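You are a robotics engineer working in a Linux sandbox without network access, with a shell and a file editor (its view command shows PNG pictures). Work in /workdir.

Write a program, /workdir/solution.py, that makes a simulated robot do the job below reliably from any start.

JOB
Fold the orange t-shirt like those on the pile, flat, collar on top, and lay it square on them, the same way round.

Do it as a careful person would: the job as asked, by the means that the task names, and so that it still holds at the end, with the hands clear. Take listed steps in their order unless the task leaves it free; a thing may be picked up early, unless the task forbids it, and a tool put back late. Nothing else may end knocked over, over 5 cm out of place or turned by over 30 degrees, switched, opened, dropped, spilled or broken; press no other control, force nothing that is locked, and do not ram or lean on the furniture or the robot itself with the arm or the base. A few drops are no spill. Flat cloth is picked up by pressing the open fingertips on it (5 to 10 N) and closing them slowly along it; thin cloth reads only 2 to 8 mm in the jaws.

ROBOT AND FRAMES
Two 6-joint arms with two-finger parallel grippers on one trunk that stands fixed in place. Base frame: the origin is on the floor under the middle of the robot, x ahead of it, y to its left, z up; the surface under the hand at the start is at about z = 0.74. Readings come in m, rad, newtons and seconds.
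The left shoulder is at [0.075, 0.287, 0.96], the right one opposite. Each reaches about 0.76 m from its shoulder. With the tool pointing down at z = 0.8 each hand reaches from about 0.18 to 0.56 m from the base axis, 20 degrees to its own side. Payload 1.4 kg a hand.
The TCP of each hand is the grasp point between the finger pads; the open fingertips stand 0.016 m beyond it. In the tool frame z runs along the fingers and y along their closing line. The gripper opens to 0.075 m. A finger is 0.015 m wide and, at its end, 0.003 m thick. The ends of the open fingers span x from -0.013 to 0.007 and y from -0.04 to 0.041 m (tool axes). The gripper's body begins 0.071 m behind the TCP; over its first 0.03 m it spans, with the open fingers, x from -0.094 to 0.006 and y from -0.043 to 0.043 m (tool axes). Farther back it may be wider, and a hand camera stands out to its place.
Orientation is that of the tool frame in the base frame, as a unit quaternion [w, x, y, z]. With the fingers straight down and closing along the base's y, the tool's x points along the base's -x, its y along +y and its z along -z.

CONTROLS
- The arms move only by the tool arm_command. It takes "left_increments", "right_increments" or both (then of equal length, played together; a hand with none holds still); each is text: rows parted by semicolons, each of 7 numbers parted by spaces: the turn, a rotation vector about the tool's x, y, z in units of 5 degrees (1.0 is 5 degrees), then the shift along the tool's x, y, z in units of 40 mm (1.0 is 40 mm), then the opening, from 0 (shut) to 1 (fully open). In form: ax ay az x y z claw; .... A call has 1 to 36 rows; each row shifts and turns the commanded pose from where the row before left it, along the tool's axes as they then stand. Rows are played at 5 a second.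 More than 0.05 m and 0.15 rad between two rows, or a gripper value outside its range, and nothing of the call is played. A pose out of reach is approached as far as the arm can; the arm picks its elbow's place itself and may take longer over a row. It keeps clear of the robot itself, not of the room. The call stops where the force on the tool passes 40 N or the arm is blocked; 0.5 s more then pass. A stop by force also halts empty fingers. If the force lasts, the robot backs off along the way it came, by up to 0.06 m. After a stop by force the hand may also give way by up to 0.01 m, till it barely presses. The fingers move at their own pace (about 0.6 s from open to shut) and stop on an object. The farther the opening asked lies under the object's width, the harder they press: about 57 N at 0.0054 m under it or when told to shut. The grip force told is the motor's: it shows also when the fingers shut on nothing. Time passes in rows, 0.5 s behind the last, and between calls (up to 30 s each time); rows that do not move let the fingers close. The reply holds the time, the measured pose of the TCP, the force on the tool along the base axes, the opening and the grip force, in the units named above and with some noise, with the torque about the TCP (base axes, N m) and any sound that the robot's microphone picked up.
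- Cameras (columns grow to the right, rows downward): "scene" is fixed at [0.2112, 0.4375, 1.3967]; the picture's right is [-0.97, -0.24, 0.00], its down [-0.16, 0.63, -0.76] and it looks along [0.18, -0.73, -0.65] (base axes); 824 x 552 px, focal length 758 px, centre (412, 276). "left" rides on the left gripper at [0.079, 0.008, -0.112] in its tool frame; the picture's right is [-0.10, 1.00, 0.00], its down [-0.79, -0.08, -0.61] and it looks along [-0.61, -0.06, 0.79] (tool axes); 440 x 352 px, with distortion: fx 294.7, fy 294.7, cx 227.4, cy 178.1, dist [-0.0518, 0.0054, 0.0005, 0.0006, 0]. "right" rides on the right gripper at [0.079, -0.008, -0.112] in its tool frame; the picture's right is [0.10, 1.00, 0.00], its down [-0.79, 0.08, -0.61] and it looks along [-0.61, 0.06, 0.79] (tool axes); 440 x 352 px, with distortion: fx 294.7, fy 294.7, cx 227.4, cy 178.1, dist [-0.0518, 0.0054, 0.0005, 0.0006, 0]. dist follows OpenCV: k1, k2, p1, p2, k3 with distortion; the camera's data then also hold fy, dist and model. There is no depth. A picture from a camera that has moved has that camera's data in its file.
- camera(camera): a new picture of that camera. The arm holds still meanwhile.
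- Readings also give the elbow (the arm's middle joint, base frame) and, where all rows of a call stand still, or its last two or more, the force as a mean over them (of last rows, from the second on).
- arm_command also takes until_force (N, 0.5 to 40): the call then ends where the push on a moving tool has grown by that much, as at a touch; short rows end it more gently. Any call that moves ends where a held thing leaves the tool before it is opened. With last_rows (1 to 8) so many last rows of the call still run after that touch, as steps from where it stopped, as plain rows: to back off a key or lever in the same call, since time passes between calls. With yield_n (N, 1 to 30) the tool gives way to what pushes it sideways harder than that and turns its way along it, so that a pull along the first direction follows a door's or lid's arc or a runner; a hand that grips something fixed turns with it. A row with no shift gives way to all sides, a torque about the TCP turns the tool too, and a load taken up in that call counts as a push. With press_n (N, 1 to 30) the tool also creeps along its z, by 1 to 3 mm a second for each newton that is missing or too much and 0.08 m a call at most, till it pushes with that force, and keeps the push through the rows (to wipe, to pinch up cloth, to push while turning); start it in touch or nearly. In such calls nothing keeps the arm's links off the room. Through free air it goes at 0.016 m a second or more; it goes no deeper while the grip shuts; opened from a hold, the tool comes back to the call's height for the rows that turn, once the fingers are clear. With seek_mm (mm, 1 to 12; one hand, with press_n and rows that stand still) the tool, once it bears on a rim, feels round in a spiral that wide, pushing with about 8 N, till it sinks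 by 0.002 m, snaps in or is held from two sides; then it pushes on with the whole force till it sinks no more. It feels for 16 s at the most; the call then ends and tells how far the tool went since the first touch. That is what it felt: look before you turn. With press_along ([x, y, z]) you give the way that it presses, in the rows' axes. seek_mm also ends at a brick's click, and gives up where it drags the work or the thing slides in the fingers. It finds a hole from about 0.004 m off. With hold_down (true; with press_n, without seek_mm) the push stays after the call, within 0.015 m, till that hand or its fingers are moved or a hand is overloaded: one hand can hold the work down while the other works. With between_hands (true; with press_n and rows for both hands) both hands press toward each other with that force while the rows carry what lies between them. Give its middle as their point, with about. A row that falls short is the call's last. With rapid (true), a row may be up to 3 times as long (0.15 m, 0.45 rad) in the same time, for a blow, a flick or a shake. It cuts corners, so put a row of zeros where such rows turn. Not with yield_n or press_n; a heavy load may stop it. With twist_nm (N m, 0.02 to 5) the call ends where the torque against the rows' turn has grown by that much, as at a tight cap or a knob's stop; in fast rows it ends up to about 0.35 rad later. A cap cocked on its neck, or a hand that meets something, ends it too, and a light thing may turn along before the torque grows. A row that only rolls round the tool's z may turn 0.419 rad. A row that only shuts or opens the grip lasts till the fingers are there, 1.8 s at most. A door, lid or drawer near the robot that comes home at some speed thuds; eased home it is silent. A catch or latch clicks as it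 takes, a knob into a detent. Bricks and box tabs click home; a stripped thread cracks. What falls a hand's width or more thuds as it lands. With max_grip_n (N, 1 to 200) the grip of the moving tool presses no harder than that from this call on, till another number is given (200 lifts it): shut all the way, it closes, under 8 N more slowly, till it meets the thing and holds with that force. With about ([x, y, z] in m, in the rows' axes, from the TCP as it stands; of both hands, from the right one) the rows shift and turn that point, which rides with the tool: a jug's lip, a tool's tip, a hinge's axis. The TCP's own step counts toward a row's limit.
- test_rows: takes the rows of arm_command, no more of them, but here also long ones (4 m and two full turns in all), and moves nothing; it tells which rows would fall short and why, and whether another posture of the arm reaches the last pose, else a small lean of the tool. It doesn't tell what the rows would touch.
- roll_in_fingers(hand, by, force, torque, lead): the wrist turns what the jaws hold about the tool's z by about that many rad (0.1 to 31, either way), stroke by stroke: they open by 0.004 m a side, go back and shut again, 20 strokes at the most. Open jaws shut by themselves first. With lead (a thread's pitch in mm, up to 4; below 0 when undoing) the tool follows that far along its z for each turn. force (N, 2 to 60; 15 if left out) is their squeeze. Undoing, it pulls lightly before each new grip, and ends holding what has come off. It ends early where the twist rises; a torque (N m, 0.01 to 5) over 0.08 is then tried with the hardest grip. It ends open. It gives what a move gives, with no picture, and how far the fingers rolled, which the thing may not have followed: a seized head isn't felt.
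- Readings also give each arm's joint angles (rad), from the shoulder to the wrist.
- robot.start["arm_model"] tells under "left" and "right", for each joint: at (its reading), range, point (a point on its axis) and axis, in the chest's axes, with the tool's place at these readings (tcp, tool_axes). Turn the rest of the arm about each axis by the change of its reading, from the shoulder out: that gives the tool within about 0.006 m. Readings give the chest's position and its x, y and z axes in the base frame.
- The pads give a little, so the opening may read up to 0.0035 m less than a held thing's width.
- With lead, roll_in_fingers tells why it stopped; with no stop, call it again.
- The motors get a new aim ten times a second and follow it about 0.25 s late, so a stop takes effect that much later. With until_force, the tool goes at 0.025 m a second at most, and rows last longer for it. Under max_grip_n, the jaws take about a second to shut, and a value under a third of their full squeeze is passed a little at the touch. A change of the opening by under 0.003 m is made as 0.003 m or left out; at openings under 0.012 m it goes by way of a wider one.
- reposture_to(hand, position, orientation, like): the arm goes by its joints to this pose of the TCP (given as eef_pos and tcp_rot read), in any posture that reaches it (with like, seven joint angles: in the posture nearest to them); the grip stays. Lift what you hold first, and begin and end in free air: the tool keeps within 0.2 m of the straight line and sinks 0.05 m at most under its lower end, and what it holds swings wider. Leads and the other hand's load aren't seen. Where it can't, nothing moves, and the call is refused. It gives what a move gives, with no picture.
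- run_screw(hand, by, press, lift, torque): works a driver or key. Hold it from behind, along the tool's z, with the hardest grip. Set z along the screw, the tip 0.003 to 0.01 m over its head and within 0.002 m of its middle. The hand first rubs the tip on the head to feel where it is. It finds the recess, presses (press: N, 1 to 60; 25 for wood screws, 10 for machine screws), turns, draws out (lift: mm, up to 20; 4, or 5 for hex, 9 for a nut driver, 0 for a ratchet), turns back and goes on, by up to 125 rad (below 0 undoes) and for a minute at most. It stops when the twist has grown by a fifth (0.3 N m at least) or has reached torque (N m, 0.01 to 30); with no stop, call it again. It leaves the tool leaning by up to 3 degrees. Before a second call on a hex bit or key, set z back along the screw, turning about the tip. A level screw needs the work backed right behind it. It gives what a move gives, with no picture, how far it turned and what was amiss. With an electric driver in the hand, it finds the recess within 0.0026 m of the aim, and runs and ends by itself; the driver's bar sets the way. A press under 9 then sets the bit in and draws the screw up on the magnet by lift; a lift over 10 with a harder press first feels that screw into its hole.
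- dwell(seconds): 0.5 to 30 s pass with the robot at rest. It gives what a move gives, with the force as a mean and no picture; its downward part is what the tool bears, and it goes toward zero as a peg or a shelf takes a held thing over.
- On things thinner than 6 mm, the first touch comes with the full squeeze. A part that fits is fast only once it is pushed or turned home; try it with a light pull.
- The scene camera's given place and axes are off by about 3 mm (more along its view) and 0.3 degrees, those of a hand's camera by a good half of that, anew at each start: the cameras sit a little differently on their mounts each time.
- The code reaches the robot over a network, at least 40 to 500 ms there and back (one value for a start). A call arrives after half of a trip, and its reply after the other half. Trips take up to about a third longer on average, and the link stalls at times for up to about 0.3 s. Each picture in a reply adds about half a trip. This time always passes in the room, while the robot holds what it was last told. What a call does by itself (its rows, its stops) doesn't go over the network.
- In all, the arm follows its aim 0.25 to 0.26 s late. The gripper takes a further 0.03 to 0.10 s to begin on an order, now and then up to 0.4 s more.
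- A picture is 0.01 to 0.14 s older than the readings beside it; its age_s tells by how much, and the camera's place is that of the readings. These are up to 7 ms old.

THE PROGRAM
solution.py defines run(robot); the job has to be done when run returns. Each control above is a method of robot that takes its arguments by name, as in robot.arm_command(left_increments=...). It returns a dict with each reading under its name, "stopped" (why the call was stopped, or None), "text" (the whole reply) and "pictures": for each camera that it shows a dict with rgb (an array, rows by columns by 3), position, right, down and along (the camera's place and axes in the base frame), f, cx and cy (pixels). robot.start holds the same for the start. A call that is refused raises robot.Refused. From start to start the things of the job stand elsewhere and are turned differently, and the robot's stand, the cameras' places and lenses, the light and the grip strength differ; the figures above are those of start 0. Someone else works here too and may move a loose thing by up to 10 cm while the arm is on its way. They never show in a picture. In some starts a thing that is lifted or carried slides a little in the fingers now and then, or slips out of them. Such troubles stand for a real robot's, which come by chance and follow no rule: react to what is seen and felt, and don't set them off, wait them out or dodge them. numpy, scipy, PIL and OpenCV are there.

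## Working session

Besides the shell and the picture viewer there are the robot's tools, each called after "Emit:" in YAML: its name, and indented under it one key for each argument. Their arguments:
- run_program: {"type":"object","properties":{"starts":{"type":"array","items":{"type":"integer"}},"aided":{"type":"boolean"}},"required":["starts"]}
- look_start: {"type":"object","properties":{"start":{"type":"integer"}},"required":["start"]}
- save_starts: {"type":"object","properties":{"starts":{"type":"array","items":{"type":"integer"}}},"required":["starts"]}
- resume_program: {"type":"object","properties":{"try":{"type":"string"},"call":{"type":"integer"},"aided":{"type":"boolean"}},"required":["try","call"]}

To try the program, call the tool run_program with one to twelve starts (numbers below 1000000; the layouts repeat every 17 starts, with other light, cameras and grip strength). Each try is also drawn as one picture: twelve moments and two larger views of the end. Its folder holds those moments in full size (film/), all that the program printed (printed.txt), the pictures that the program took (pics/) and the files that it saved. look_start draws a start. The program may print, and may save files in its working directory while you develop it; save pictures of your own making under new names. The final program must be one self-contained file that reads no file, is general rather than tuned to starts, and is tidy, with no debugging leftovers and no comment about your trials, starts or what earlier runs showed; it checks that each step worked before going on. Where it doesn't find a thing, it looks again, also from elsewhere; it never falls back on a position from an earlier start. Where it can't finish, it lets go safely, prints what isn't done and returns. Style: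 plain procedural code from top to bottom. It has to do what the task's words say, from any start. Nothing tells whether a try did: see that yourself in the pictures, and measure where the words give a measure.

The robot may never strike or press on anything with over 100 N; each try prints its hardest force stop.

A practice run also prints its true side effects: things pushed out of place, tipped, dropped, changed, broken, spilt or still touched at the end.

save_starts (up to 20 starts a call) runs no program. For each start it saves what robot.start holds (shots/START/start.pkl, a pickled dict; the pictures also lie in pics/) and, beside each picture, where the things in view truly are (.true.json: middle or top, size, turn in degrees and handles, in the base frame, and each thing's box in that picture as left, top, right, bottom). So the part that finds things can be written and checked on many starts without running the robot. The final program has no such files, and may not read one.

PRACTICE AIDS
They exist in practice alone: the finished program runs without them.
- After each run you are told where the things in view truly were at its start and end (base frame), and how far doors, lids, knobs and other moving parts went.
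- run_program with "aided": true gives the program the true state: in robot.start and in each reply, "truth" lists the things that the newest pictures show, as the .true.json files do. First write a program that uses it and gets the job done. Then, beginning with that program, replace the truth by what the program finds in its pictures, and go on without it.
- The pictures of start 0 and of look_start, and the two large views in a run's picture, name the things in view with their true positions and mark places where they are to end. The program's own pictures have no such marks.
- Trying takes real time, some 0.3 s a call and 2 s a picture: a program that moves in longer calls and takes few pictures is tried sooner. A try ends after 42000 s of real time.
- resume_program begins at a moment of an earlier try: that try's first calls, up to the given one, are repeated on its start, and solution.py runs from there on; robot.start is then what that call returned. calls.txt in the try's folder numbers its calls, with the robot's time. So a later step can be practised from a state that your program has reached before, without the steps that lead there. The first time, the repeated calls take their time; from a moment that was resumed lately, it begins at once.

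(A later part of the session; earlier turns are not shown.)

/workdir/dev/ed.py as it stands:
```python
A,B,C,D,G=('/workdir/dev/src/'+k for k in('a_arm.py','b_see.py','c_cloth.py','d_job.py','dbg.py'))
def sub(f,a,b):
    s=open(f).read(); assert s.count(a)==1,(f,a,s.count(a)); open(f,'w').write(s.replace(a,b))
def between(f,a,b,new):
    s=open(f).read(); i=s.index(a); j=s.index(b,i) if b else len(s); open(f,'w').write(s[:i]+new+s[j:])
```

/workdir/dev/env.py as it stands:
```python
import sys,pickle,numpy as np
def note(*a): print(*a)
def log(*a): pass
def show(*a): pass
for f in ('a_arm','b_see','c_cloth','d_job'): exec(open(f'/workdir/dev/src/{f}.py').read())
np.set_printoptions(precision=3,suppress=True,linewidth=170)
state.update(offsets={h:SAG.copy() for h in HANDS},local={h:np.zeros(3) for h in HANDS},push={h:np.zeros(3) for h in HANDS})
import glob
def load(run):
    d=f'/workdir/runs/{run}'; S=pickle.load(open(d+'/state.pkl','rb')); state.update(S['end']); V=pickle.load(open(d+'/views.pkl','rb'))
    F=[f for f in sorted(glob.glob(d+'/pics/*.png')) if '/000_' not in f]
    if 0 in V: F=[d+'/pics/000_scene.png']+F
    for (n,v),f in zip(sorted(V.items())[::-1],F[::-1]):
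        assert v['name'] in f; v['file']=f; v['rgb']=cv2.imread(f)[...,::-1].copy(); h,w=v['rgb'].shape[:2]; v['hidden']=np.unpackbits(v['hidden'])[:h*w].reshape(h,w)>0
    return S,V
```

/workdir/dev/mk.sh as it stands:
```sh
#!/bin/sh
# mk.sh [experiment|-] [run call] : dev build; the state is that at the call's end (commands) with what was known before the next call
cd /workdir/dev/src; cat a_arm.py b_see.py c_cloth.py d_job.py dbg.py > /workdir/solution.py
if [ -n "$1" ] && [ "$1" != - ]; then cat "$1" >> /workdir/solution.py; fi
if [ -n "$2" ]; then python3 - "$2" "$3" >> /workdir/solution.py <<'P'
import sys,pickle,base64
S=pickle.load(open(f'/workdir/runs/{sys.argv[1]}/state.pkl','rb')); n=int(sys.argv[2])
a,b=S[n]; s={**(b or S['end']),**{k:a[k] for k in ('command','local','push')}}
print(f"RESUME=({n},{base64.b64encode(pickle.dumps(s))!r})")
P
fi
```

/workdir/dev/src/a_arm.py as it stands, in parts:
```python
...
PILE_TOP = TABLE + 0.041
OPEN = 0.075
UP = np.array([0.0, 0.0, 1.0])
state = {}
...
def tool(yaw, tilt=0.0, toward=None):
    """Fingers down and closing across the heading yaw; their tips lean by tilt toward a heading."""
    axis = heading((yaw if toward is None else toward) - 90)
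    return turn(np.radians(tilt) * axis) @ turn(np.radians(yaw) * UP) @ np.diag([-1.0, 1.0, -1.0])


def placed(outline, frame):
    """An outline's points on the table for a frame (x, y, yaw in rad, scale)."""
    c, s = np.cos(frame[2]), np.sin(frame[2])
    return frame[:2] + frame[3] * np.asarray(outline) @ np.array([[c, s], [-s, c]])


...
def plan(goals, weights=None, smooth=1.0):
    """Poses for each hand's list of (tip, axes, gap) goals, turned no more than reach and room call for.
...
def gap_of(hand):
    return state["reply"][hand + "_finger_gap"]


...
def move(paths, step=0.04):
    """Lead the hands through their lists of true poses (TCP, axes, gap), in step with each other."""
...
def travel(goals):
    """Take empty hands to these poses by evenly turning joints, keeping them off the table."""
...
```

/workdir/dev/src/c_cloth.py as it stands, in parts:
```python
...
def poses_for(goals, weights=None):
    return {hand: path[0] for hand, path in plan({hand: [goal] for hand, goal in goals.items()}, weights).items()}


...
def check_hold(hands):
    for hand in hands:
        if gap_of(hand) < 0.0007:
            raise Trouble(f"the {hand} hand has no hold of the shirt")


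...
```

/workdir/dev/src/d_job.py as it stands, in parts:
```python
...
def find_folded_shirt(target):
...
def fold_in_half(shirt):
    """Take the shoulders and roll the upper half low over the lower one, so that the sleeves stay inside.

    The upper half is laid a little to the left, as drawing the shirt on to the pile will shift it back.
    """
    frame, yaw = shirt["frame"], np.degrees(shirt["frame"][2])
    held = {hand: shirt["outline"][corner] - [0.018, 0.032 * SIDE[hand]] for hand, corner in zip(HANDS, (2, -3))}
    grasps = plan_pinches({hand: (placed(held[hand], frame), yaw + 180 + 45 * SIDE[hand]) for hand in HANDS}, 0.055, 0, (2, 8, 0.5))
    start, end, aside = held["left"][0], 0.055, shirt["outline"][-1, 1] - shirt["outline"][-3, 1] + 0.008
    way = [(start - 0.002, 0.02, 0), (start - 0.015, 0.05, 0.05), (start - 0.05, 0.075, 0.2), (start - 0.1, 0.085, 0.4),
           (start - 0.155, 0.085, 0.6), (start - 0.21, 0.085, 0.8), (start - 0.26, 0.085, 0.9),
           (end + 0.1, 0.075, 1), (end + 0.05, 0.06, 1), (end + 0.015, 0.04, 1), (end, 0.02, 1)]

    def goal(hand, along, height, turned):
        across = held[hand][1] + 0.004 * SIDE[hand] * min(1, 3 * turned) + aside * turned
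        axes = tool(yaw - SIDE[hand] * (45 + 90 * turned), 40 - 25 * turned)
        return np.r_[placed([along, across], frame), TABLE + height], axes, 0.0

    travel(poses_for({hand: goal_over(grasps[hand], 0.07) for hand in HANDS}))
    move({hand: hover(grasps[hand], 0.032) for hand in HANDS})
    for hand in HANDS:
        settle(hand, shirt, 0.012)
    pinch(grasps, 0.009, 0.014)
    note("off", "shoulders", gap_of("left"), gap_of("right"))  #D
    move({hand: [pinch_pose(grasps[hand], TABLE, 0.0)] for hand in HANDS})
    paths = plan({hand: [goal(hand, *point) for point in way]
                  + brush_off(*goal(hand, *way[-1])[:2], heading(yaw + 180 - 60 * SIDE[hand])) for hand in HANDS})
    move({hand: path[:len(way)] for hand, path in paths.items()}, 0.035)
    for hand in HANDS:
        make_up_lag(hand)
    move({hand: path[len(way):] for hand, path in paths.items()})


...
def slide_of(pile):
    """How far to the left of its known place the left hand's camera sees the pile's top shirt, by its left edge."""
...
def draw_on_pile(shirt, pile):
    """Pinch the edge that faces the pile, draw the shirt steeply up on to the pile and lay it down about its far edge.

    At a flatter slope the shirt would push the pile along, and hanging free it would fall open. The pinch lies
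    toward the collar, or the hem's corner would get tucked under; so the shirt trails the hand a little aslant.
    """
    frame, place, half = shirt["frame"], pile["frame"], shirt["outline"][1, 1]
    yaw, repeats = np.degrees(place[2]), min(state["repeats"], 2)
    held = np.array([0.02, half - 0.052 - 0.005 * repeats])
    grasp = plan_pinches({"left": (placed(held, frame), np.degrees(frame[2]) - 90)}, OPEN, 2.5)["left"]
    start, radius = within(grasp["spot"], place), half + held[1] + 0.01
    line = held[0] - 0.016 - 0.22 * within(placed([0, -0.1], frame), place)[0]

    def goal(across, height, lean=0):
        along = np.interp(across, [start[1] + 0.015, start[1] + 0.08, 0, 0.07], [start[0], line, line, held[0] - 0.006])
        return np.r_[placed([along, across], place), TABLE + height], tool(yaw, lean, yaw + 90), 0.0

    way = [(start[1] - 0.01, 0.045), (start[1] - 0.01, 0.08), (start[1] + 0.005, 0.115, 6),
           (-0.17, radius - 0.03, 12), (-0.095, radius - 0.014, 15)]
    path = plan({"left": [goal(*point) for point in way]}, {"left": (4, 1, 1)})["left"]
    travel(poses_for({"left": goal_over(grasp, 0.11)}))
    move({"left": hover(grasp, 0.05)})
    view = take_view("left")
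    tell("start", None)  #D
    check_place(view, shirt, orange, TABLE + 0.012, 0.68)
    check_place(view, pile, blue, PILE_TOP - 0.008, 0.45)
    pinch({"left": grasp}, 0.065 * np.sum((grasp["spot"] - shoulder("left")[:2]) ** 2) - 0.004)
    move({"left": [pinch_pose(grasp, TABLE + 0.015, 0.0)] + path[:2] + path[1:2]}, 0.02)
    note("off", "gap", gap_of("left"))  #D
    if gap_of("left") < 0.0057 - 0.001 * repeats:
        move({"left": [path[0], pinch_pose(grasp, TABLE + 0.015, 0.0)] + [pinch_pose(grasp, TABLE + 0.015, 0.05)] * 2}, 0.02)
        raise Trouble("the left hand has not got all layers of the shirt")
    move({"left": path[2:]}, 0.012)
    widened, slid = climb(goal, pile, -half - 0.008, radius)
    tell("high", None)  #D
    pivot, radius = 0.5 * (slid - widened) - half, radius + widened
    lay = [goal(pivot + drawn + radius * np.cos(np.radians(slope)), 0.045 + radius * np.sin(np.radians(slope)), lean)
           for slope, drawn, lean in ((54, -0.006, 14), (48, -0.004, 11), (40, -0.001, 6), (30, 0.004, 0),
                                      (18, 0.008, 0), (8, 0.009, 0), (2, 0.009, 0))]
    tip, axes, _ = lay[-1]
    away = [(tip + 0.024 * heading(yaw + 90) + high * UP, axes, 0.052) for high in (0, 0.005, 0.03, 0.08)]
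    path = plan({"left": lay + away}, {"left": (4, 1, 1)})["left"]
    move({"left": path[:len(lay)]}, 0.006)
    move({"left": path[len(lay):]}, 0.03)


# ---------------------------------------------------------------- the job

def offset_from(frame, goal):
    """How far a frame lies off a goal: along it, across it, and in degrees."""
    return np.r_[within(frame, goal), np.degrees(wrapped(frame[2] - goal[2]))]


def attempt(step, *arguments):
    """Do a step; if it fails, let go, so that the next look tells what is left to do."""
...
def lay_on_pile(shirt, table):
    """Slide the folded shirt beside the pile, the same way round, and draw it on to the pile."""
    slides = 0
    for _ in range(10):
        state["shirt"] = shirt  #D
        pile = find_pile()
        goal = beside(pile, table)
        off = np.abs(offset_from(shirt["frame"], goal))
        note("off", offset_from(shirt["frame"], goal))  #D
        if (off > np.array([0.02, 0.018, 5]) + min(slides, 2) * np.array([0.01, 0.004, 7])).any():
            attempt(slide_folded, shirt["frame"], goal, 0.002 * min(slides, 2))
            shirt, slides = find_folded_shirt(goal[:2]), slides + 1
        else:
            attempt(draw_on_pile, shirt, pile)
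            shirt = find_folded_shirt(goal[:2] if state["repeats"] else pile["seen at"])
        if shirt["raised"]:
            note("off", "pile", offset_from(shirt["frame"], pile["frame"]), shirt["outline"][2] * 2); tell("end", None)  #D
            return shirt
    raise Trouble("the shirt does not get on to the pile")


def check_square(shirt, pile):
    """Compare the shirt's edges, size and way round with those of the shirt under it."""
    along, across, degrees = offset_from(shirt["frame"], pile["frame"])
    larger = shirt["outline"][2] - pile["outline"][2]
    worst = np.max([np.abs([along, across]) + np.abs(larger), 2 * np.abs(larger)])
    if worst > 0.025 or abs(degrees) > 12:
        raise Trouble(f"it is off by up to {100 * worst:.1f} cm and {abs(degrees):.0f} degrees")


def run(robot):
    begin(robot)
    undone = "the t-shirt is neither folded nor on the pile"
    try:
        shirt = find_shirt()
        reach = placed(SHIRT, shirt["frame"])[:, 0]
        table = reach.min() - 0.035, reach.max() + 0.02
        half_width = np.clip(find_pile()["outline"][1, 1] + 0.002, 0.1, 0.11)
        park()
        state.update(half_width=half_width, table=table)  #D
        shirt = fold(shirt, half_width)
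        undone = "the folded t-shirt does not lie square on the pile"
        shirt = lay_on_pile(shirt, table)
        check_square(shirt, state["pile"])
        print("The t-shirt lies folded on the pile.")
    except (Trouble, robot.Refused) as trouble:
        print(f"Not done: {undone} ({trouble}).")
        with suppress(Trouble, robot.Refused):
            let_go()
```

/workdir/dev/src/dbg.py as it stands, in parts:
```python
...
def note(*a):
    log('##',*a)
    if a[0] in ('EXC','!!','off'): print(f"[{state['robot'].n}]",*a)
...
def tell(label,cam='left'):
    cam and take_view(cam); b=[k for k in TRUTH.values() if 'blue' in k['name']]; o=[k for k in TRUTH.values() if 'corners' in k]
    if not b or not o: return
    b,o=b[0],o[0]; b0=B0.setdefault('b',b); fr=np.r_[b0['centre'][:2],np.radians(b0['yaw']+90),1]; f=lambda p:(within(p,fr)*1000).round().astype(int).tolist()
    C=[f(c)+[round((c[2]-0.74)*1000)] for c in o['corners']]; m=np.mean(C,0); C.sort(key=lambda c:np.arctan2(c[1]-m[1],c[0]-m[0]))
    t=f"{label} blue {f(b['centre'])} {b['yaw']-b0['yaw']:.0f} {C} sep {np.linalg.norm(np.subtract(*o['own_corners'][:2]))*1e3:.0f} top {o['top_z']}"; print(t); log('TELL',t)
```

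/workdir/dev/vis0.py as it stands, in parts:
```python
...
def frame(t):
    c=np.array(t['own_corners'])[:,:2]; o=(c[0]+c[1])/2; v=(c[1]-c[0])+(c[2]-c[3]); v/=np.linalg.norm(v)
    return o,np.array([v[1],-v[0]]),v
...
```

```bash
cd /workdir/dev && python3 - <<'P'
from ed import *
sub(D,'''           (-0.17, radius - 0.03, 12), (-0.095, radius - 0.014, 15)]
    path = plan({"left": [goal(*point) for point in way]}, {"left": (4, 1, 1)})["left"]
''','''           (-0.17, radius - 0.03, 12), (-0.095, radius - 0.014, 15),
           (-0.072, radius - 0.008, 15), (-0.041, radius + 0.018, 15), (-0.031, radius + 0.021, 15), (-0.02, radius + 0.017, 15)]
    path = plan({"left": [goal(*point) for point in way]}, {"left": (4, 1, 1)})["left"]
''')
between(D,'    move({"left": path[2:]}, 0.012)','    lay = [goal(','''    move({"left": path[2:5]}, 0.012)
    move({"left": path[5:]}, 0.007)
    check_hold(["left"])
    pivot = 0.6 * slide_of(pile) - half
    note("off", "slide", round((pivot + half) / 0.6, 3)); tell("high", None)  #D
''')
sub(D,'''    At a flatter slope the shirt would push the pile along, and hanging free it would fall open. The pinch lies
    toward the collar, or the hem's corner would get tucked under; so the shirt trails the hand a little aslant.
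''','''    Hanging free, the shirt would fall open. The pinch lies toward the collar, or the hem's corner would get tucked
    under; so the shirt trails the hand a little aslant. If the pile's top shirt slides along, this one follows it part way.
''')
sub(D,'start, end, aside = held["left"][0], 0.055,','start, end, aside = held["left"][0], 0.05,')
sub(D,'reach.max() + 0.02','reach.max() + 0.07')
sub(D,'''# ---------------------------------------------------------------- the job
''','''def pat_flat(shirt):
    """Press down the puffed fold, and the hump that the pinch has left, with the open fingertips."""
    frame, (length, width) = shirt["frame"], shirt["outline"][2]
    spots = [(0.025 - length, across, OPEN) for across in (-0.04, 0, 0.04)]
    spots += [(along, width - 0.045, 0.03) for along in (-0.015, 0.02, 0.055)]

    def goal(along, across, gap, height):
        return np.r_[placed([along, across], frame), PILE_TOP + height], tool(np.degrees(frame[2])), gap

    travel(poses_for({"left": goal(*spots[0], 0.12)}))
    for spot in spots:
        path = plan({"left": [goal(*spot, height) for height in (0.07, 0.03, 0.01, 0, 0, 0.03, 0.07)]}, {"left": (8, 4, 1)})
        move(path)
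        if spot in (spots[2], spots[4]): move({"left": [(path["left"][-1][0] + 0.04 * UP, *path["left"][-1][1:])]}); tell("top")  #D


# ---------------------------------------------------------------- the job
''')
sub(D,'''        shirt = lay_on_pile(shirt, table)
        check_square(shirt, state["pile"])
''','''        attempt(pat_flat, lay_on_pile(shirt, table))
        check_square(find_folded_shirt(state["pile"]["seen at"]), state["pile"])
''')
sub(D,'''    along, across, degrees = offset_from(shirt["frame"], pile["frame"])
    larger''','''    along, across, degrees = offset_from(shirt["frame"], pile["frame"])
    note("off", "pile", offset_from(shirt["frame"], pile["frame"]), shirt["outline"][2] * 2); tell("end", None)  #D
    larger''')
sub(D,'''            note("off", "pile", offset_from(shirt["frame"], pile["frame"]), shirt["outline"][2] * 2); tell("end", None)  #D
            return''','''            tell("top", None)  #D
            return''')
sub(G,"sep {np.linalg.norm(np.subtract(*o['own_corners'][:2]))*1e3:.0f} top {o['top_z']}\"; print(t);","sep {np.linalg.norm(np.subtract(*o['own_corners'][:2]))*1e3:.0f} top {o['top_z']}\"; print(t if label=='end' else f\"{label} {o['top_z']}\" if label=='top' else t[:t.index('[[')]+t[t.index('sep'):t.index('top')],end='\\n' if label=='end' else '; ');")
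sub(D,'    note("off", "shoulders", gap_of("left"), gap_of("right"))  #D\n','')
sub(D,'note("off", offset_from(shirt["frame"], goal))  #D','note("stage", offset_from(shirt["frame"], goal))  #D')
sub(D,'note("off", "gap", gap_of("left"))  #D','note("gap", gap_of("left"))  #D')
P
./mk.sh - && python3 fake.py 9 15 4 8 2 && python3 fake.py 9 >/dev/null; grep "pinch left" /tmp/log.txt | tail -1; grep "slide<" /tmp/log.txt | cut -c1-120 | tail -3
```

```text
9 folded t=236 {'r1': (0.011, 106), 'r3': (0.028, 106)}
15 folded t=232 {'r1': (0.012, 106), 'r3': (0.012, 106)}
4 folded t=244 {'r1': (0.012, 118), 'r3': (0.02, 118), 'wall': (0.006, 107)}
8 folded t=223 {}
2 folded t=225 {}
   pinch left [0.621 0.229] change -1 lean -3.0 tilt -18.0
[78] slide<slide_folded<w t=157.6 w=5 n=4 l tip=[ 0.292 -0.006  0.743] err=[ 0. -0.  3.] F=[0. 0. 0.] gap=0.075 gf=0
[79] slide<slide_folded<w t=164.7 w=5 n=32 l tip=[0.608 0.173 0.743] err=[ 0. -0.  3.] F=[0. 0. 0.] gap=0.075 gf=0
[80] slide<slide_folded<w t=166.2 w=5 n=4 l tip=[0.608 0.173 0.848] err=[ 0. -0. -0.] F=[0. 0. 0.] gap=0.075 gf=0
```

```bash
cd /workdir/dev && grep "^\[9[5-9]\]\|^\[10[0-9]\]" /tmp/log.txt | cut -c1-130
```

```text
[95] draw_on_pile<w<attempt t=207.9 w=6 n=5 l tip=[0.48  0.526 0.873] err=[ 0. -0. -0.] F=[0. 0. 0.] gap=0.05199975 gf=0
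[96] travel<look_at<find_folded t=212.2 w=7 n=18 l tip=[0.459 0.359 1.091] err=[ 0. -0. -0.] F=[0. 0. 0.] gap=0.075 gf=0
[97] look_at<find_folded<find_folded_shirt camera {'camera': 'left'} w=7
[98] travel<pat_flat<attempt t=216.5 w=7 n=18 l tip=[0.432 0.355 0.902] err=[ 0. -0. -0.] F=[0. 0. 0.] gap=0.075 gf=0
[99] pat_flat<attempt t=218.8 w=7 n=8 l tip=[0.432 0.355 0.852] err=[ 0. -0. -0.] F=[0. 0. 0.] gap=0.075 gf=0
[100] pat_flat<attempt t=220.9 w=7 n=7 l tip=[0.417 0.393 0.852] err=[ 0. -0. -0.] F=[0. 0. 0.] gap=0.075 gf=0
[101] pat_flat<attempt t=223.0 w=7 n=7 l tip=[0.402 0.43  0.852] err=[ 0. -0. -0.] F=[0. 0. 0.] gap=0.075 gf=0
[102] pat_flat<attempt t=223.9 w=7 n=1 l tip=[0.402 0.43  0.892] err=[ 0. -0. -0.] F=[0. 0. 0.] gap=0.075 gf=0
[103] tell<pat_flat<attempt camera {'camera': 'left'} w=7
[104] pat_flat<attempt t=226.4 w=7 n=9 l tip=[0.467 0.477 0.852] err=[ 0. -0. -0.] F=[0. 0. 0.] gap=0.03 gf=0
[105] pat_flat<attempt t=228.5 w=7 n=7 l tip=[0.499 0.49  0.852] err=[ 0. -0. -0.] F=[0. 0. 0.] gap=0.03 gf=0
[106] pat_flat<attempt t=229.4 w=7 n=1 l tip=[0.499 0.49  0.892] err=[ 0. -0. -0.] F=[0. 0. 0.] gap=0.03 gf=0
[107] tell<pat_flat<attempt camera {'camera': 'left'} w=7
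[108] pat_flat<attempt t=231.7 w=7 n=8 l tip=[0.532 0.503 0.852] err=[ 0. -0. -0.] F=[0. 0. 0.] gap=0.03 gf=0
[109] travel<look_at<find_folded t=236.0 w=7 n=18 l tip=[0.459 0.359 1.091] err=[ 0. -0. -0.] F=[0. 0. 0.] gap=0.075 gf=0
```

```bash
cd /workdir/dev && python3 - <<'P'
from ed import *
sub(D,'''move({"left": [(path["left"][-1][0] + 0.04 * UP, *path["left"][-1][1:])]}); tell("top")  #D''','''tell("top")  #D''')
sub(D,'attempt(pat_flat, lay_on_pile(shirt, table))','pat_flat(lay_on_pile(shirt, table))')
sub(D,'''        path = plan({"left": [goal(*spot, height) for height in (0.07, 0.03, 0.01, 0, 0, 0.03, 0.07)]}, {"left": (8, 4, 1)})
        move(path)
''','''        move(plan({"left": [goal(*spot, height) for height in (0.07, 0.03, 0.01, 0, 0, 0.03, 0.07)]}, {"left": (8, 4, 1)}))
''')
P
./mk.sh - && python3 fake.py 9 15 4 10
```

```text
9 folded t=234 {}
15 folded t=230 {'r1': (0.005, 20)}
4 folded t=242 {'r1': (0.005, 20), 'wall': (0.006, 107)}
10 folded t=243 {}
```

Emit:
run_program:
  starts: [54,55,58,60,62,71,72,75,77,79,66,48]
  aided: true

```text
start 54: the program ran to its end; ended at 323 s after 148 calls; force stops 0; side effects: none; picture: runs/076_start54/film.png
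truly, at the start (base frame, m): orange t-shirt middle [0.514, -0.114, 0.742], its own corners (two of the hem, then the upper outer ends) [[0.252, -0.293, 0.742], [0.257, 0.071, 0.742], [0.644, 0.158, 0.743], [0.637, -0.39, 0.743]], the middle of its top edge [0.738, -0.117, 0.742], 100% lying open; folded blue t-shirt middle [0.501, 0.345, 0.771], turned -96.0 degrees; folded grey t-shirt middle [0.502, 0.341, 0.75], turned -97.0 degrees
truly, at the end (base frame, m): orange t-shirt middle [0.487, 0.356, 0.793], its own corners (two of the hem, then the upper outer ends) [[0.588, 0.373, 0.792], [0.591, 0.312, 0.795], [0.515, 0.354, 0.786], [0.463, 0.375, 0.786]], the middle of its top edge [0.604, 0.331, 0.79], 29% lying open; folded blue t-shirt middle [0.501, 0.345, 0.771], turned -96.0 degrees
start blue [0, 0] 0 sep 19 ; [133] off slide 0.001
high blue [0, 0] 0 sep 64 ; top 0.83; top 0.826; top 0.817; [148] off pile [-0.013  0.002 -7.447] [0.231 0.221]
end blue [0, 0] 0 [[-123, -81, 52], [86, -115, 52], [98, 94, 58], [-118, 111, 47]] sep 61 top 0.814
The t-shirt lies folded on the pile.

start 55: the program ran to its end; ended at 258 s after 125 calls; force stops 0; side effects: none; picture: runs/076_start55/film.png
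truly, at the start (base frame, m): orange t-shirt middle [0.507, 0.004, 0.742], its own corners (two of the hem, then the upper outer ends) [[0.251, -0.184, 0.742], [0.243, 0.18, 0.743], [0.628, 0.281, 0.743], [0.64, -0.268, 0.743]], the middle of its top edge [0.731, 0.009, 0.742], 100% lying open
truly, at the end (base frame, m): orange t-shirt middle [0.449, 0.534, 0.795], its own corners (two of the hem, then the upper outer ends) [[0.555, 0.579, 0.789], [0.564, 0.518, 0.788], [0.482, 0.566, 0.796], [0.45, 0.511, 0.79]], the middle of its top edge [0.559, 0.545, 0.788], 25% lying open; folded blue t-shirt middle [0.45, 0.527, 0.771], turned -87.0 degrees; folded grey t-shirt middle [0.453, 0.53, 0.75], turned -88.0 degrees
start blue [0, 0] 0 sep 24 ; [110] off slide 0.004
high blue [0, 0] 0 sep 58 ; top 0.829; top 0.827; top 0.821; [125] off pile [0.001 0.008 2.82 ] [0.221 0.204]
end blue [0, 0] 0 [[-102, -93, 53], [108, -86, 57], [106, 104, 50], [-111, 94, 49]] sep 62 top 0.82
The t-shirt lies folded on the pile.

start 58: the program ran to its end; ended at 251 s after 111 calls; force stops 0; side effects: none; picture: runs/076_start58/film.png
truly, at the start (base frame, m): orange t-shirt middle [0.456, -0.009, 0.742], its own corners (two of the hem, then the upper outer ends) [[0.211, -0.21, 0.742], [0.183, 0.154, 0.742], [0.562, 0.275, 0.743], [0.603, -0.273, 0.743]], the middle of its top edge [0.679, 0.008, 0.742], 100% lying open; folded blue t-shirt middle [0.435, 0.427, 0.771], turned -89.0 degrees; folded grey t-shirt middle [0.435, 0.429, 0.75], turned -90.0 degrees
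truly, at the end (base frame, m): orange t-shirt middle [0.432, 0.439, 0.792], its own corners (two of the hem, then the upper outer ends) [[0.538, 0.485, 0.789], [0.555, 0.421, 0.795], [0.477, 0.474, 0.789], [0.39, 0.453, 0.786]], the middle of its top edge [0.547, 0.442, 0.79], 27% lying open; folded blue t-shirt middle [0.427, 0.448, 0.771], turned -86.0 degrees; folded grey t-shirt middle [0.435, 0.429, 0.75], turned -90.0 degrees
start blue [0, 0] 0 sep 31 ; [96] off slide 0.019
high blue [-8, 21] 3 sep 70 ; top 0.821; top 0.819; top 0.813; [111] off pile [0.002 0.009 1.189] [0.227 0.217]
end blue [-8, 21] 3 [[-107, -89, 54], [104, -99, 45], [101, 112, 53], [-110, 100, 57]] sep 66 top 0.812
The t-shirt lies folded on the pile.

start 60: the program ran to its end; ended at 262 s after 121 calls; force stops 0; side effects: none; picture: runs/076_start60/film.png
truly, at the start (base frame, m): orange t-shirt middle [0.447, -0.016, 0.742], its own corners (two of the hem, then the upper outer ends) [[0.176, -0.181, 0.742], [0.2, 0.183, 0.742], [0.591, 0.25, 0.743], [0.556, -0.298, 0.743]], the middle of its top edge [0.67, -0.03, 0.742], 100% lying open; folded blue t-shirt middle [0.503, 0.432, 0.771], turned -68.0 degrees; folded grey t-shirt middle [0.504, 0.435, 0.75], turned -70.0 degrees
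truly, at the end (base frame, m): orange t-shirt middle [0.491, 0.43, 0.793], its own corners (two of the hem, then the upper outer ends) [[0.573, 0.515, 0.787], [0.597, 0.461, 0.791], [0.531, 0.477, 0.795], [0.495, 0.416, 0.791]], the middle of its top edge [0.585, 0.48, 0.788], 27% lying open; folded blue t-shirt middle [0.488, 0.441, 0.771], turned -69.0 degrees
start blue [0, 0] 0 sep 38 ; [106] off slide 0.014
high blue [-11, 14] -1 sep 57 ; top 0.826; top 0.825; top 0.82; [121] off pile [-0.009  0.005  3.985] [0.228 0.214]
end blue [-11, 14] -1 [[-109, -102, 44], [108, -90, 40], [82, 109, 75], [-114, 96, 45]] sep 59 top 0.817
The t-shirt lies folded on the pile.

start 62: the program ran to its end; ended at 243 s after 114 calls; force stops 0; side effects: none; picture: runs/076_start62/film.png
truly, at the start (base frame, m): orange t-shirt middle [0.481, -0.057, 0.742], its own corners (two of the hem, then the upper outer ends) [[0.204, -0.212, 0.742], [0.241, 0.151, 0.742], [0.635, 0.203, 0.743], [0.579, -0.343, 0.743]], the middle of its top edge [0.704, -0.08, 0.742], 100% lying open; folded blue t-shirt middle [0.399, 0.404, 0.771], turned -69.0 degrees; folded grey t-shirt middle [0.401, 0.408, 0.75], turned -70.0 degrees
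truly, at the end (base frame, m): orange t-shirt middle [0.365, 0.407, 0.792], its own corners (two of the hem, then the upper outer ends) [[0.458, 0.487, 0.792], [0.493, 0.439, 0.794], [0.379, 0.419, 0.787], [0.338, 0.394, 0.789]], the middle of its top edge [0.46, 0.457, 0.788], 29% lying open; folded blue t-shirt middle [0.398, 0.408, 0.771], turned -68.0 degrees; folded grey t-shirt middle [0.401, 0.408, 0.75], turned -70.0 degrees
start blue [0, 0] 0 sep 30 ; [99] off slide 0.006
high blue [0, 4] 1 sep 60 ; top 0.822; top 0.815; top 0.81; [114] off pile [-0.021  0.017  6.286] [0.231 0.215]
end blue [0, 4] 1 [[-126, -86, 53], [102, -77, 51], [73, 120, 51], [-148, 103, 45]] sep 59 top 0.81
The t-shirt lies folded on the pile.

start 71: the program ran to its end; ended at 251 s after 125 calls; force stops 0; side effects: none; picture: runs/076_start71/film.png
truly, at the start (base frame, m): orange t-shirt middle [0.514, -0.114, 0.742], its own corners (two of the hem, then the upper outer ends) [[0.252, -0.293, 0.742], [0.257, 0.071, 0.742], [0.644, 0.158, 0.743], [0.637, -0.39, 0.743]], the middle of its top edge [0.738, -0.117, 0.742], 100% lying open; folded blue t-shirt middle [0.501, 0.345, 0.771], turned -96.0 degrees; folded grey t-shirt middle [0.502, 0.341, 0.75], turned -97.0 degrees
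truly, at the end (base frame, m): orange t-shirt middle [0.484, 0.328, 0.794], its own corners (two of the hem, then the upper outer ends) [[0.59, 0.357, 0.795], [0.584, 0.279, 0.791], [0.521, 0.321, 0.786], [0.472, 0.348, 0.787]], the middle of its top edge [0.601, 0.334, 0.786], 27% lying open; folded blue t-shirt middle [0.501, 0.345, 0.771], turned -96.0 degrees; folded grey t-shirt middle [0.502, 0.341, 0.75], turned -97.0 degrees
start blue [0, 0] 0 sep 23 ; [110] off slide 0.004
high blue [0, 0] 0 sep 75 ; top 0.835; top 0.828; top 0.825; [125] off pile [-0.007 -0.011 -3.603] [0.215 0.216]
end blue [0, 0] 0 [[-120, -113, 46], [90, -123, 32], [93, 95, 50], [-109, 76, 50]] sep 78 top 0.825
The t-shirt lies folded on the pile.

start 72: the program ran to its end; ended at 257 s after 124 calls; force stops 0; side effects: none; picture: runs/076_start72/film.png
truly, at the start (base frame, m): orange t-shirt middle [0.507, 0.004, 0.742], its own corners (two of the hem, then the upper outer ends) [[0.251, -0.184, 0.742], [0.243, 0.18, 0.743], [0.628, 0.281, 0.743], [0.64, -0.268, 0.743]], the middle of its top edge [0.731, 0.009, 0.742], 100% lying open; folded blue t-shirt middle [0.45, 0.527, 0.771], turned -87.0 degrees; folded grey t-shirt middle [0.453, 0.53, 0.75], turned -88.0 degrees
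truly, at the end (base frame, m): orange t-shirt middle [0.45, 0.529, 0.792], its own corners (two of the hem, then the upper outer ends) [[0.552, 0.574, 0.791], [0.573, 0.51, 0.792], [0.506, 0.551, 0.787], [0.448, 0.525, 0.787]], the middle of its top edge [0.559, 0.541, 0.789], 28% lying open; folded blue t-shirt middle [0.445, 0.54, 0.771], turned -86.0 degrees
start blue [0, 0] 0 sep 16 ; [109] off slide 0.013
high blue [-4, 13] 1 sep 70 ; top 0.835; top 0.822; top 0.822; [124] off pile [0.006 0.005 7.298] [0.221 0.219]
end blue [-4, 13] 1 [[-106, -92, 42], [107, -114, 32], [103, 102, 45], [-106, 95, 50]] sep 67 top 0.822
The t-shirt lies folded on the pile.

start 75: the program ran to its end; ended at 294 s after 146 calls; force stops 0; side effects: none; picture: runs/076_start75/film.png
truly, at the start (base frame, m): orange t-shirt middle [0.456, -0.009, 0.742], its own corners (two of the hem, then the upper outer ends) [[0.211, -0.21, 0.742], [0.183, 0.154, 0.742], [0.562, 0.275, 0.743], [0.603, -0.273, 0.743]], the middle of its top edge [0.679, 0.008, 0.742], 100% lying open; folded blue t-shirt middle [0.435, 0.427, 0.771], turned -89.0 degrees; folded grey t-shirt middle [0.435, 0.429, 0.75], turned -90.0 degrees
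truly, at the end (base frame, m): orange t-shirt middle [0.426, 0.436, 0.794], its own corners (two of the hem, then the upper outer ends) [[0.538, 0.466, 0.783], [0.545, 0.428, 0.798], [0.457, 0.483, 0.795], [0.423, 0.4, 0.79]], the middle of its top edge [0.523, 0.462, 0.807], 25% lying open; folded blue t-shirt middle [0.435, 0.427, 0.771], turned -89.0 degrees; folded grey t-shirt middle [0.435, 0.429, 0.75], turned -90.0 degrees
Trying again: the right hand has no hold of the shirt.
[85] !! ['left hand out of reach, approached as far as the arm can: row 22 (row 22: the arm would meet the other arm; short by 0.008 m and 0.052 rad)', 'right hand out of reach, approached as far as the arm can: row 22 (row 22: the arm would meet the other arm; short by 0.007 m and 0.07 rad)', 'stopped in row 22 (left hand): the arm was blocked (arm near the other arm); the commanded pose is now the measured one']
Trying again: the arm fell short of its way (stopped in row 22 (left hand): the arm was blocked (arm near the other arm); the commanded pose is now the measured one).
start blue [0, 0] 0 sep 23 ; Trying again: the left hand has not got all layers of the shirt.
start blue [0, 0] 0 sep 23 ; [131] off slide 0.0
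high blue [0, 0] 0 sep 37 ; top 0.826; top 0.821; top 0.822; [146] off pile [-0.001  0.012  0.137] [0.226 0.201]
end blue [0, 0] 0 [[-113, -89, 52], [124, -79, 48], [72, 119, 37], [-109, 97, 48]] sep 41 top 0.817
The t-shirt lies folded on the pile.

start 77: the program ran to its end; ended at 297 s after 121 calls; force stops 0; side effects: none; picture: runs/076_start77/film.png
truly, at the start (base frame, m): orange t-shirt middle [0.447, -0.016, 0.742], its own corners (two of the hem, then the upper outer ends) [[0.176, -0.181, 0.742], [0.2, 0.183, 0.742], [0.591, 0.25, 0.743], [0.556, -0.298, 0.743]], the middle of its top edge [0.67, -0.03, 0.742], 100% lying open; folded blue t-shirt middle [0.503, 0.432, 0.771], turned -68.0 degrees; folded grey t-shirt middle [0.504, 0.435, 0.75], turned -70.0 degrees
truly, at the end (base frame, m): orange t-shirt middle [0.499, 0.43, 0.792], its own corners (two of the hem, then the upper outer ends) [[0.561, 0.514, 0.783], [0.615, 0.453, 0.791], [0.548, 0.464, 0.794], [0.51, 0.412, 0.789]], the middle of its top edge [0.589, 0.475, 0.789], 26% lying open; folded blue t-shirt middle [0.485, 0.451, 0.771], turned -65.0 degrees
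start blue [0, 0] 0 sep 32 ; [106] off slide 0.018
high blue [-8, 16] 0 sep 76 ; top 0.826; top 0.822; top 0.818; [121] off pile [-0.002  0.006  2.471] [0.227 0.218]
end blue [-10, 24] 3 [[-102, -99, 41], [94, -112, 30], [93, 108, 66], [-102, 100, 58]] sep 82 top 0.815
The t-shirt lies folded on the pile.

start 79: the program ran to its end; ended at 277 s after 127 calls; force stops 0; side effects: none; picture: runs/076_start79/film.png
truly, at the start (base frame, m): orange t-shirt middle [0.481, -0.057, 0.742], its own corners (two of the hem, then the upper outer ends) [[0.204, -0.212, 0.742], [0.241, 0.151, 0.742], [0.635, 0.203, 0.743], [0.579, -0.343, 0.743]], the middle of its top edge [0.704, -0.08, 0.742], 100% lying open; folded blue t-shirt middle [0.399, 0.404, 0.771], turned -69.0 degrees; folded grey t-shirt middle [0.401, 0.408, 0.75], turned -70.0 degrees
truly, at the end (base frame, m): orange t-shirt middle [0.384, 0.416, 0.793], its own corners (two of the hem, then the upper outer ends) [[0.458, 0.506, 0.789], [0.492, 0.441, 0.794], [0.418, 0.461, 0.787], [0.35, 0.423, 0.787]], the middle of its top edge [0.477, 0.468, 0.787], 28% lying open; folded blue t-shirt middle [0.378, 0.43, 0.771], turned -65.0 degrees; folded grey t-shirt middle [0.401, 0.408, 0.75], turned -70.0 degrees
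start blue [0, 0] 0 sep 41 ; Trying again: the left hand has not got all layers of the shirt.
start blue [0, 0] 0 sep 46 ; [111] off slide 0.033
high blue [-10, 32] 4 sep 68 ; top 0.833; top 0.824; top 0.816; [126] off pile [-0.007  0.019  5.018] [0.222 0.221]
end blue [-10, 32] 4 [[-107, -96, 50], [104, -85, 41], [76, 134, 47], [-114, 103, 57]] sep 74 top 0.816
Not done: the folded t-shirt does not lie square on the pile (it is off by up to 2.8 cm and 5 degrees).

start 66: the program ran to its end; ended at 262 s after 111 calls; force stops 0; side effects: none; picture: runs/076_start66/film.png
truly, at the start (base frame, m): orange t-shirt middle [0.493, -0.005, 0.742], its own corners (two of the hem, then the upper outer ends) [[0.231, -0.184, 0.742], [0.236, 0.181, 0.743], [0.624, 0.267, 0.743], [0.616, -0.281, 0.743]], the middle of its top edge [0.717, -0.008, 0.742], 100% lying open; folded blue t-shirt middle [0.515, 0.451, 0.771], turned -72.0 degrees; folded grey t-shirt middle [0.517, 0.458, 0.75], turned -74.0 degrees
truly, at the end (base frame, m): orange t-shirt middle [0.511, 0.466, 0.793], its own corners (two of the hem, then the upper outer ends) [[0.598, 0.533, 0.791], [0.629, 0.497, 0.794], [0.532, 0.52, 0.796], [0.535, 0.461, 0.789]], the middle of its top edge [0.61, 0.508, 0.79], 26% lying open; folded blue t-shirt middle [0.5, 0.477, 0.771], turned -65.0 degrees; folded grey t-shirt middle [0.517, 0.458, 0.75], turned -74.0 degrees
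start blue [0, 0] 0 sep 17 ; [96] off slide 0.016
high blue [-3, 15] 2 sep 49 ; top 0.827; top 0.82; top 0.816; [111] off pile [0.004 0.02  7.706] [0.227 0.212]
end blue [-6, 29] 7 [[-90, -93, 54], [126, -74, 31], [81, 130, 57], [-113, 92, 53]] sep 48 top 0.816
The t-shirt lies folded on the pile.

start 48: the program ran to its end; ended at 246 s after 113 calls; force stops 0; side effects: none; picture: runs/076_start48/film.png
truly, at the start (base frame, m): orange t-shirt middle [0.443, -0.125, 0.742], its own corners (two of the hem, then the upper outer ends) [[0.194, -0.322, 0.742], [0.173, 0.043, 0.743], [0.554, 0.157, 0.743], [0.585, -0.391, 0.743]], the middle of its top edge [0.667, -0.112, 0.742], 100% lying open; folded blue t-shirt middle [0.461, 0.351, 0.771], turned -99.0 degrees; folded grey t-shirt middle [0.462, 0.345, 0.75], turned -100.0 degrees
truly, at the end (base frame, m): orange t-shirt middle [0.461, 0.365, 0.794], its own corners (two of the hem, then the upper outer ends) [[0.579, 0.371, 0.791], [0.572, 0.336, 0.788], [0.51, 0.398, 0.798], [0.434, 0.346, 0.79]], the middle of its top edge [0.57, 0.346, 0.79], 25% lying open; folded blue t-shirt middle [0.461, 0.354, 0.771], turned -98.0 degrees; folded grey t-shirt middle [0.462, 0.345, 0.75], turned -100.0 degrees
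start blue [0, 0] 0 sep 20 ; [98] off slide 0.003
high blue [0, 3] 1 sep 53 ; top 0.824; top 0.822; top 0.822; [113] off pile [-0.001  0.01  -0.861] [0.225 0.2  ]
end blue [0, 3] 1 [[-109, -81, 45], [105, -88, 58], [99, 102, 43], [-108, 108, 56]] sep 36 top 0.82
The t-shirt lies folded on the pile.
```

```bash
cd /workdir/dev && cp -r src old/src_076 && python3 fin.py /tmp/f.png 380 '076*'
```

```text
(no output)
```

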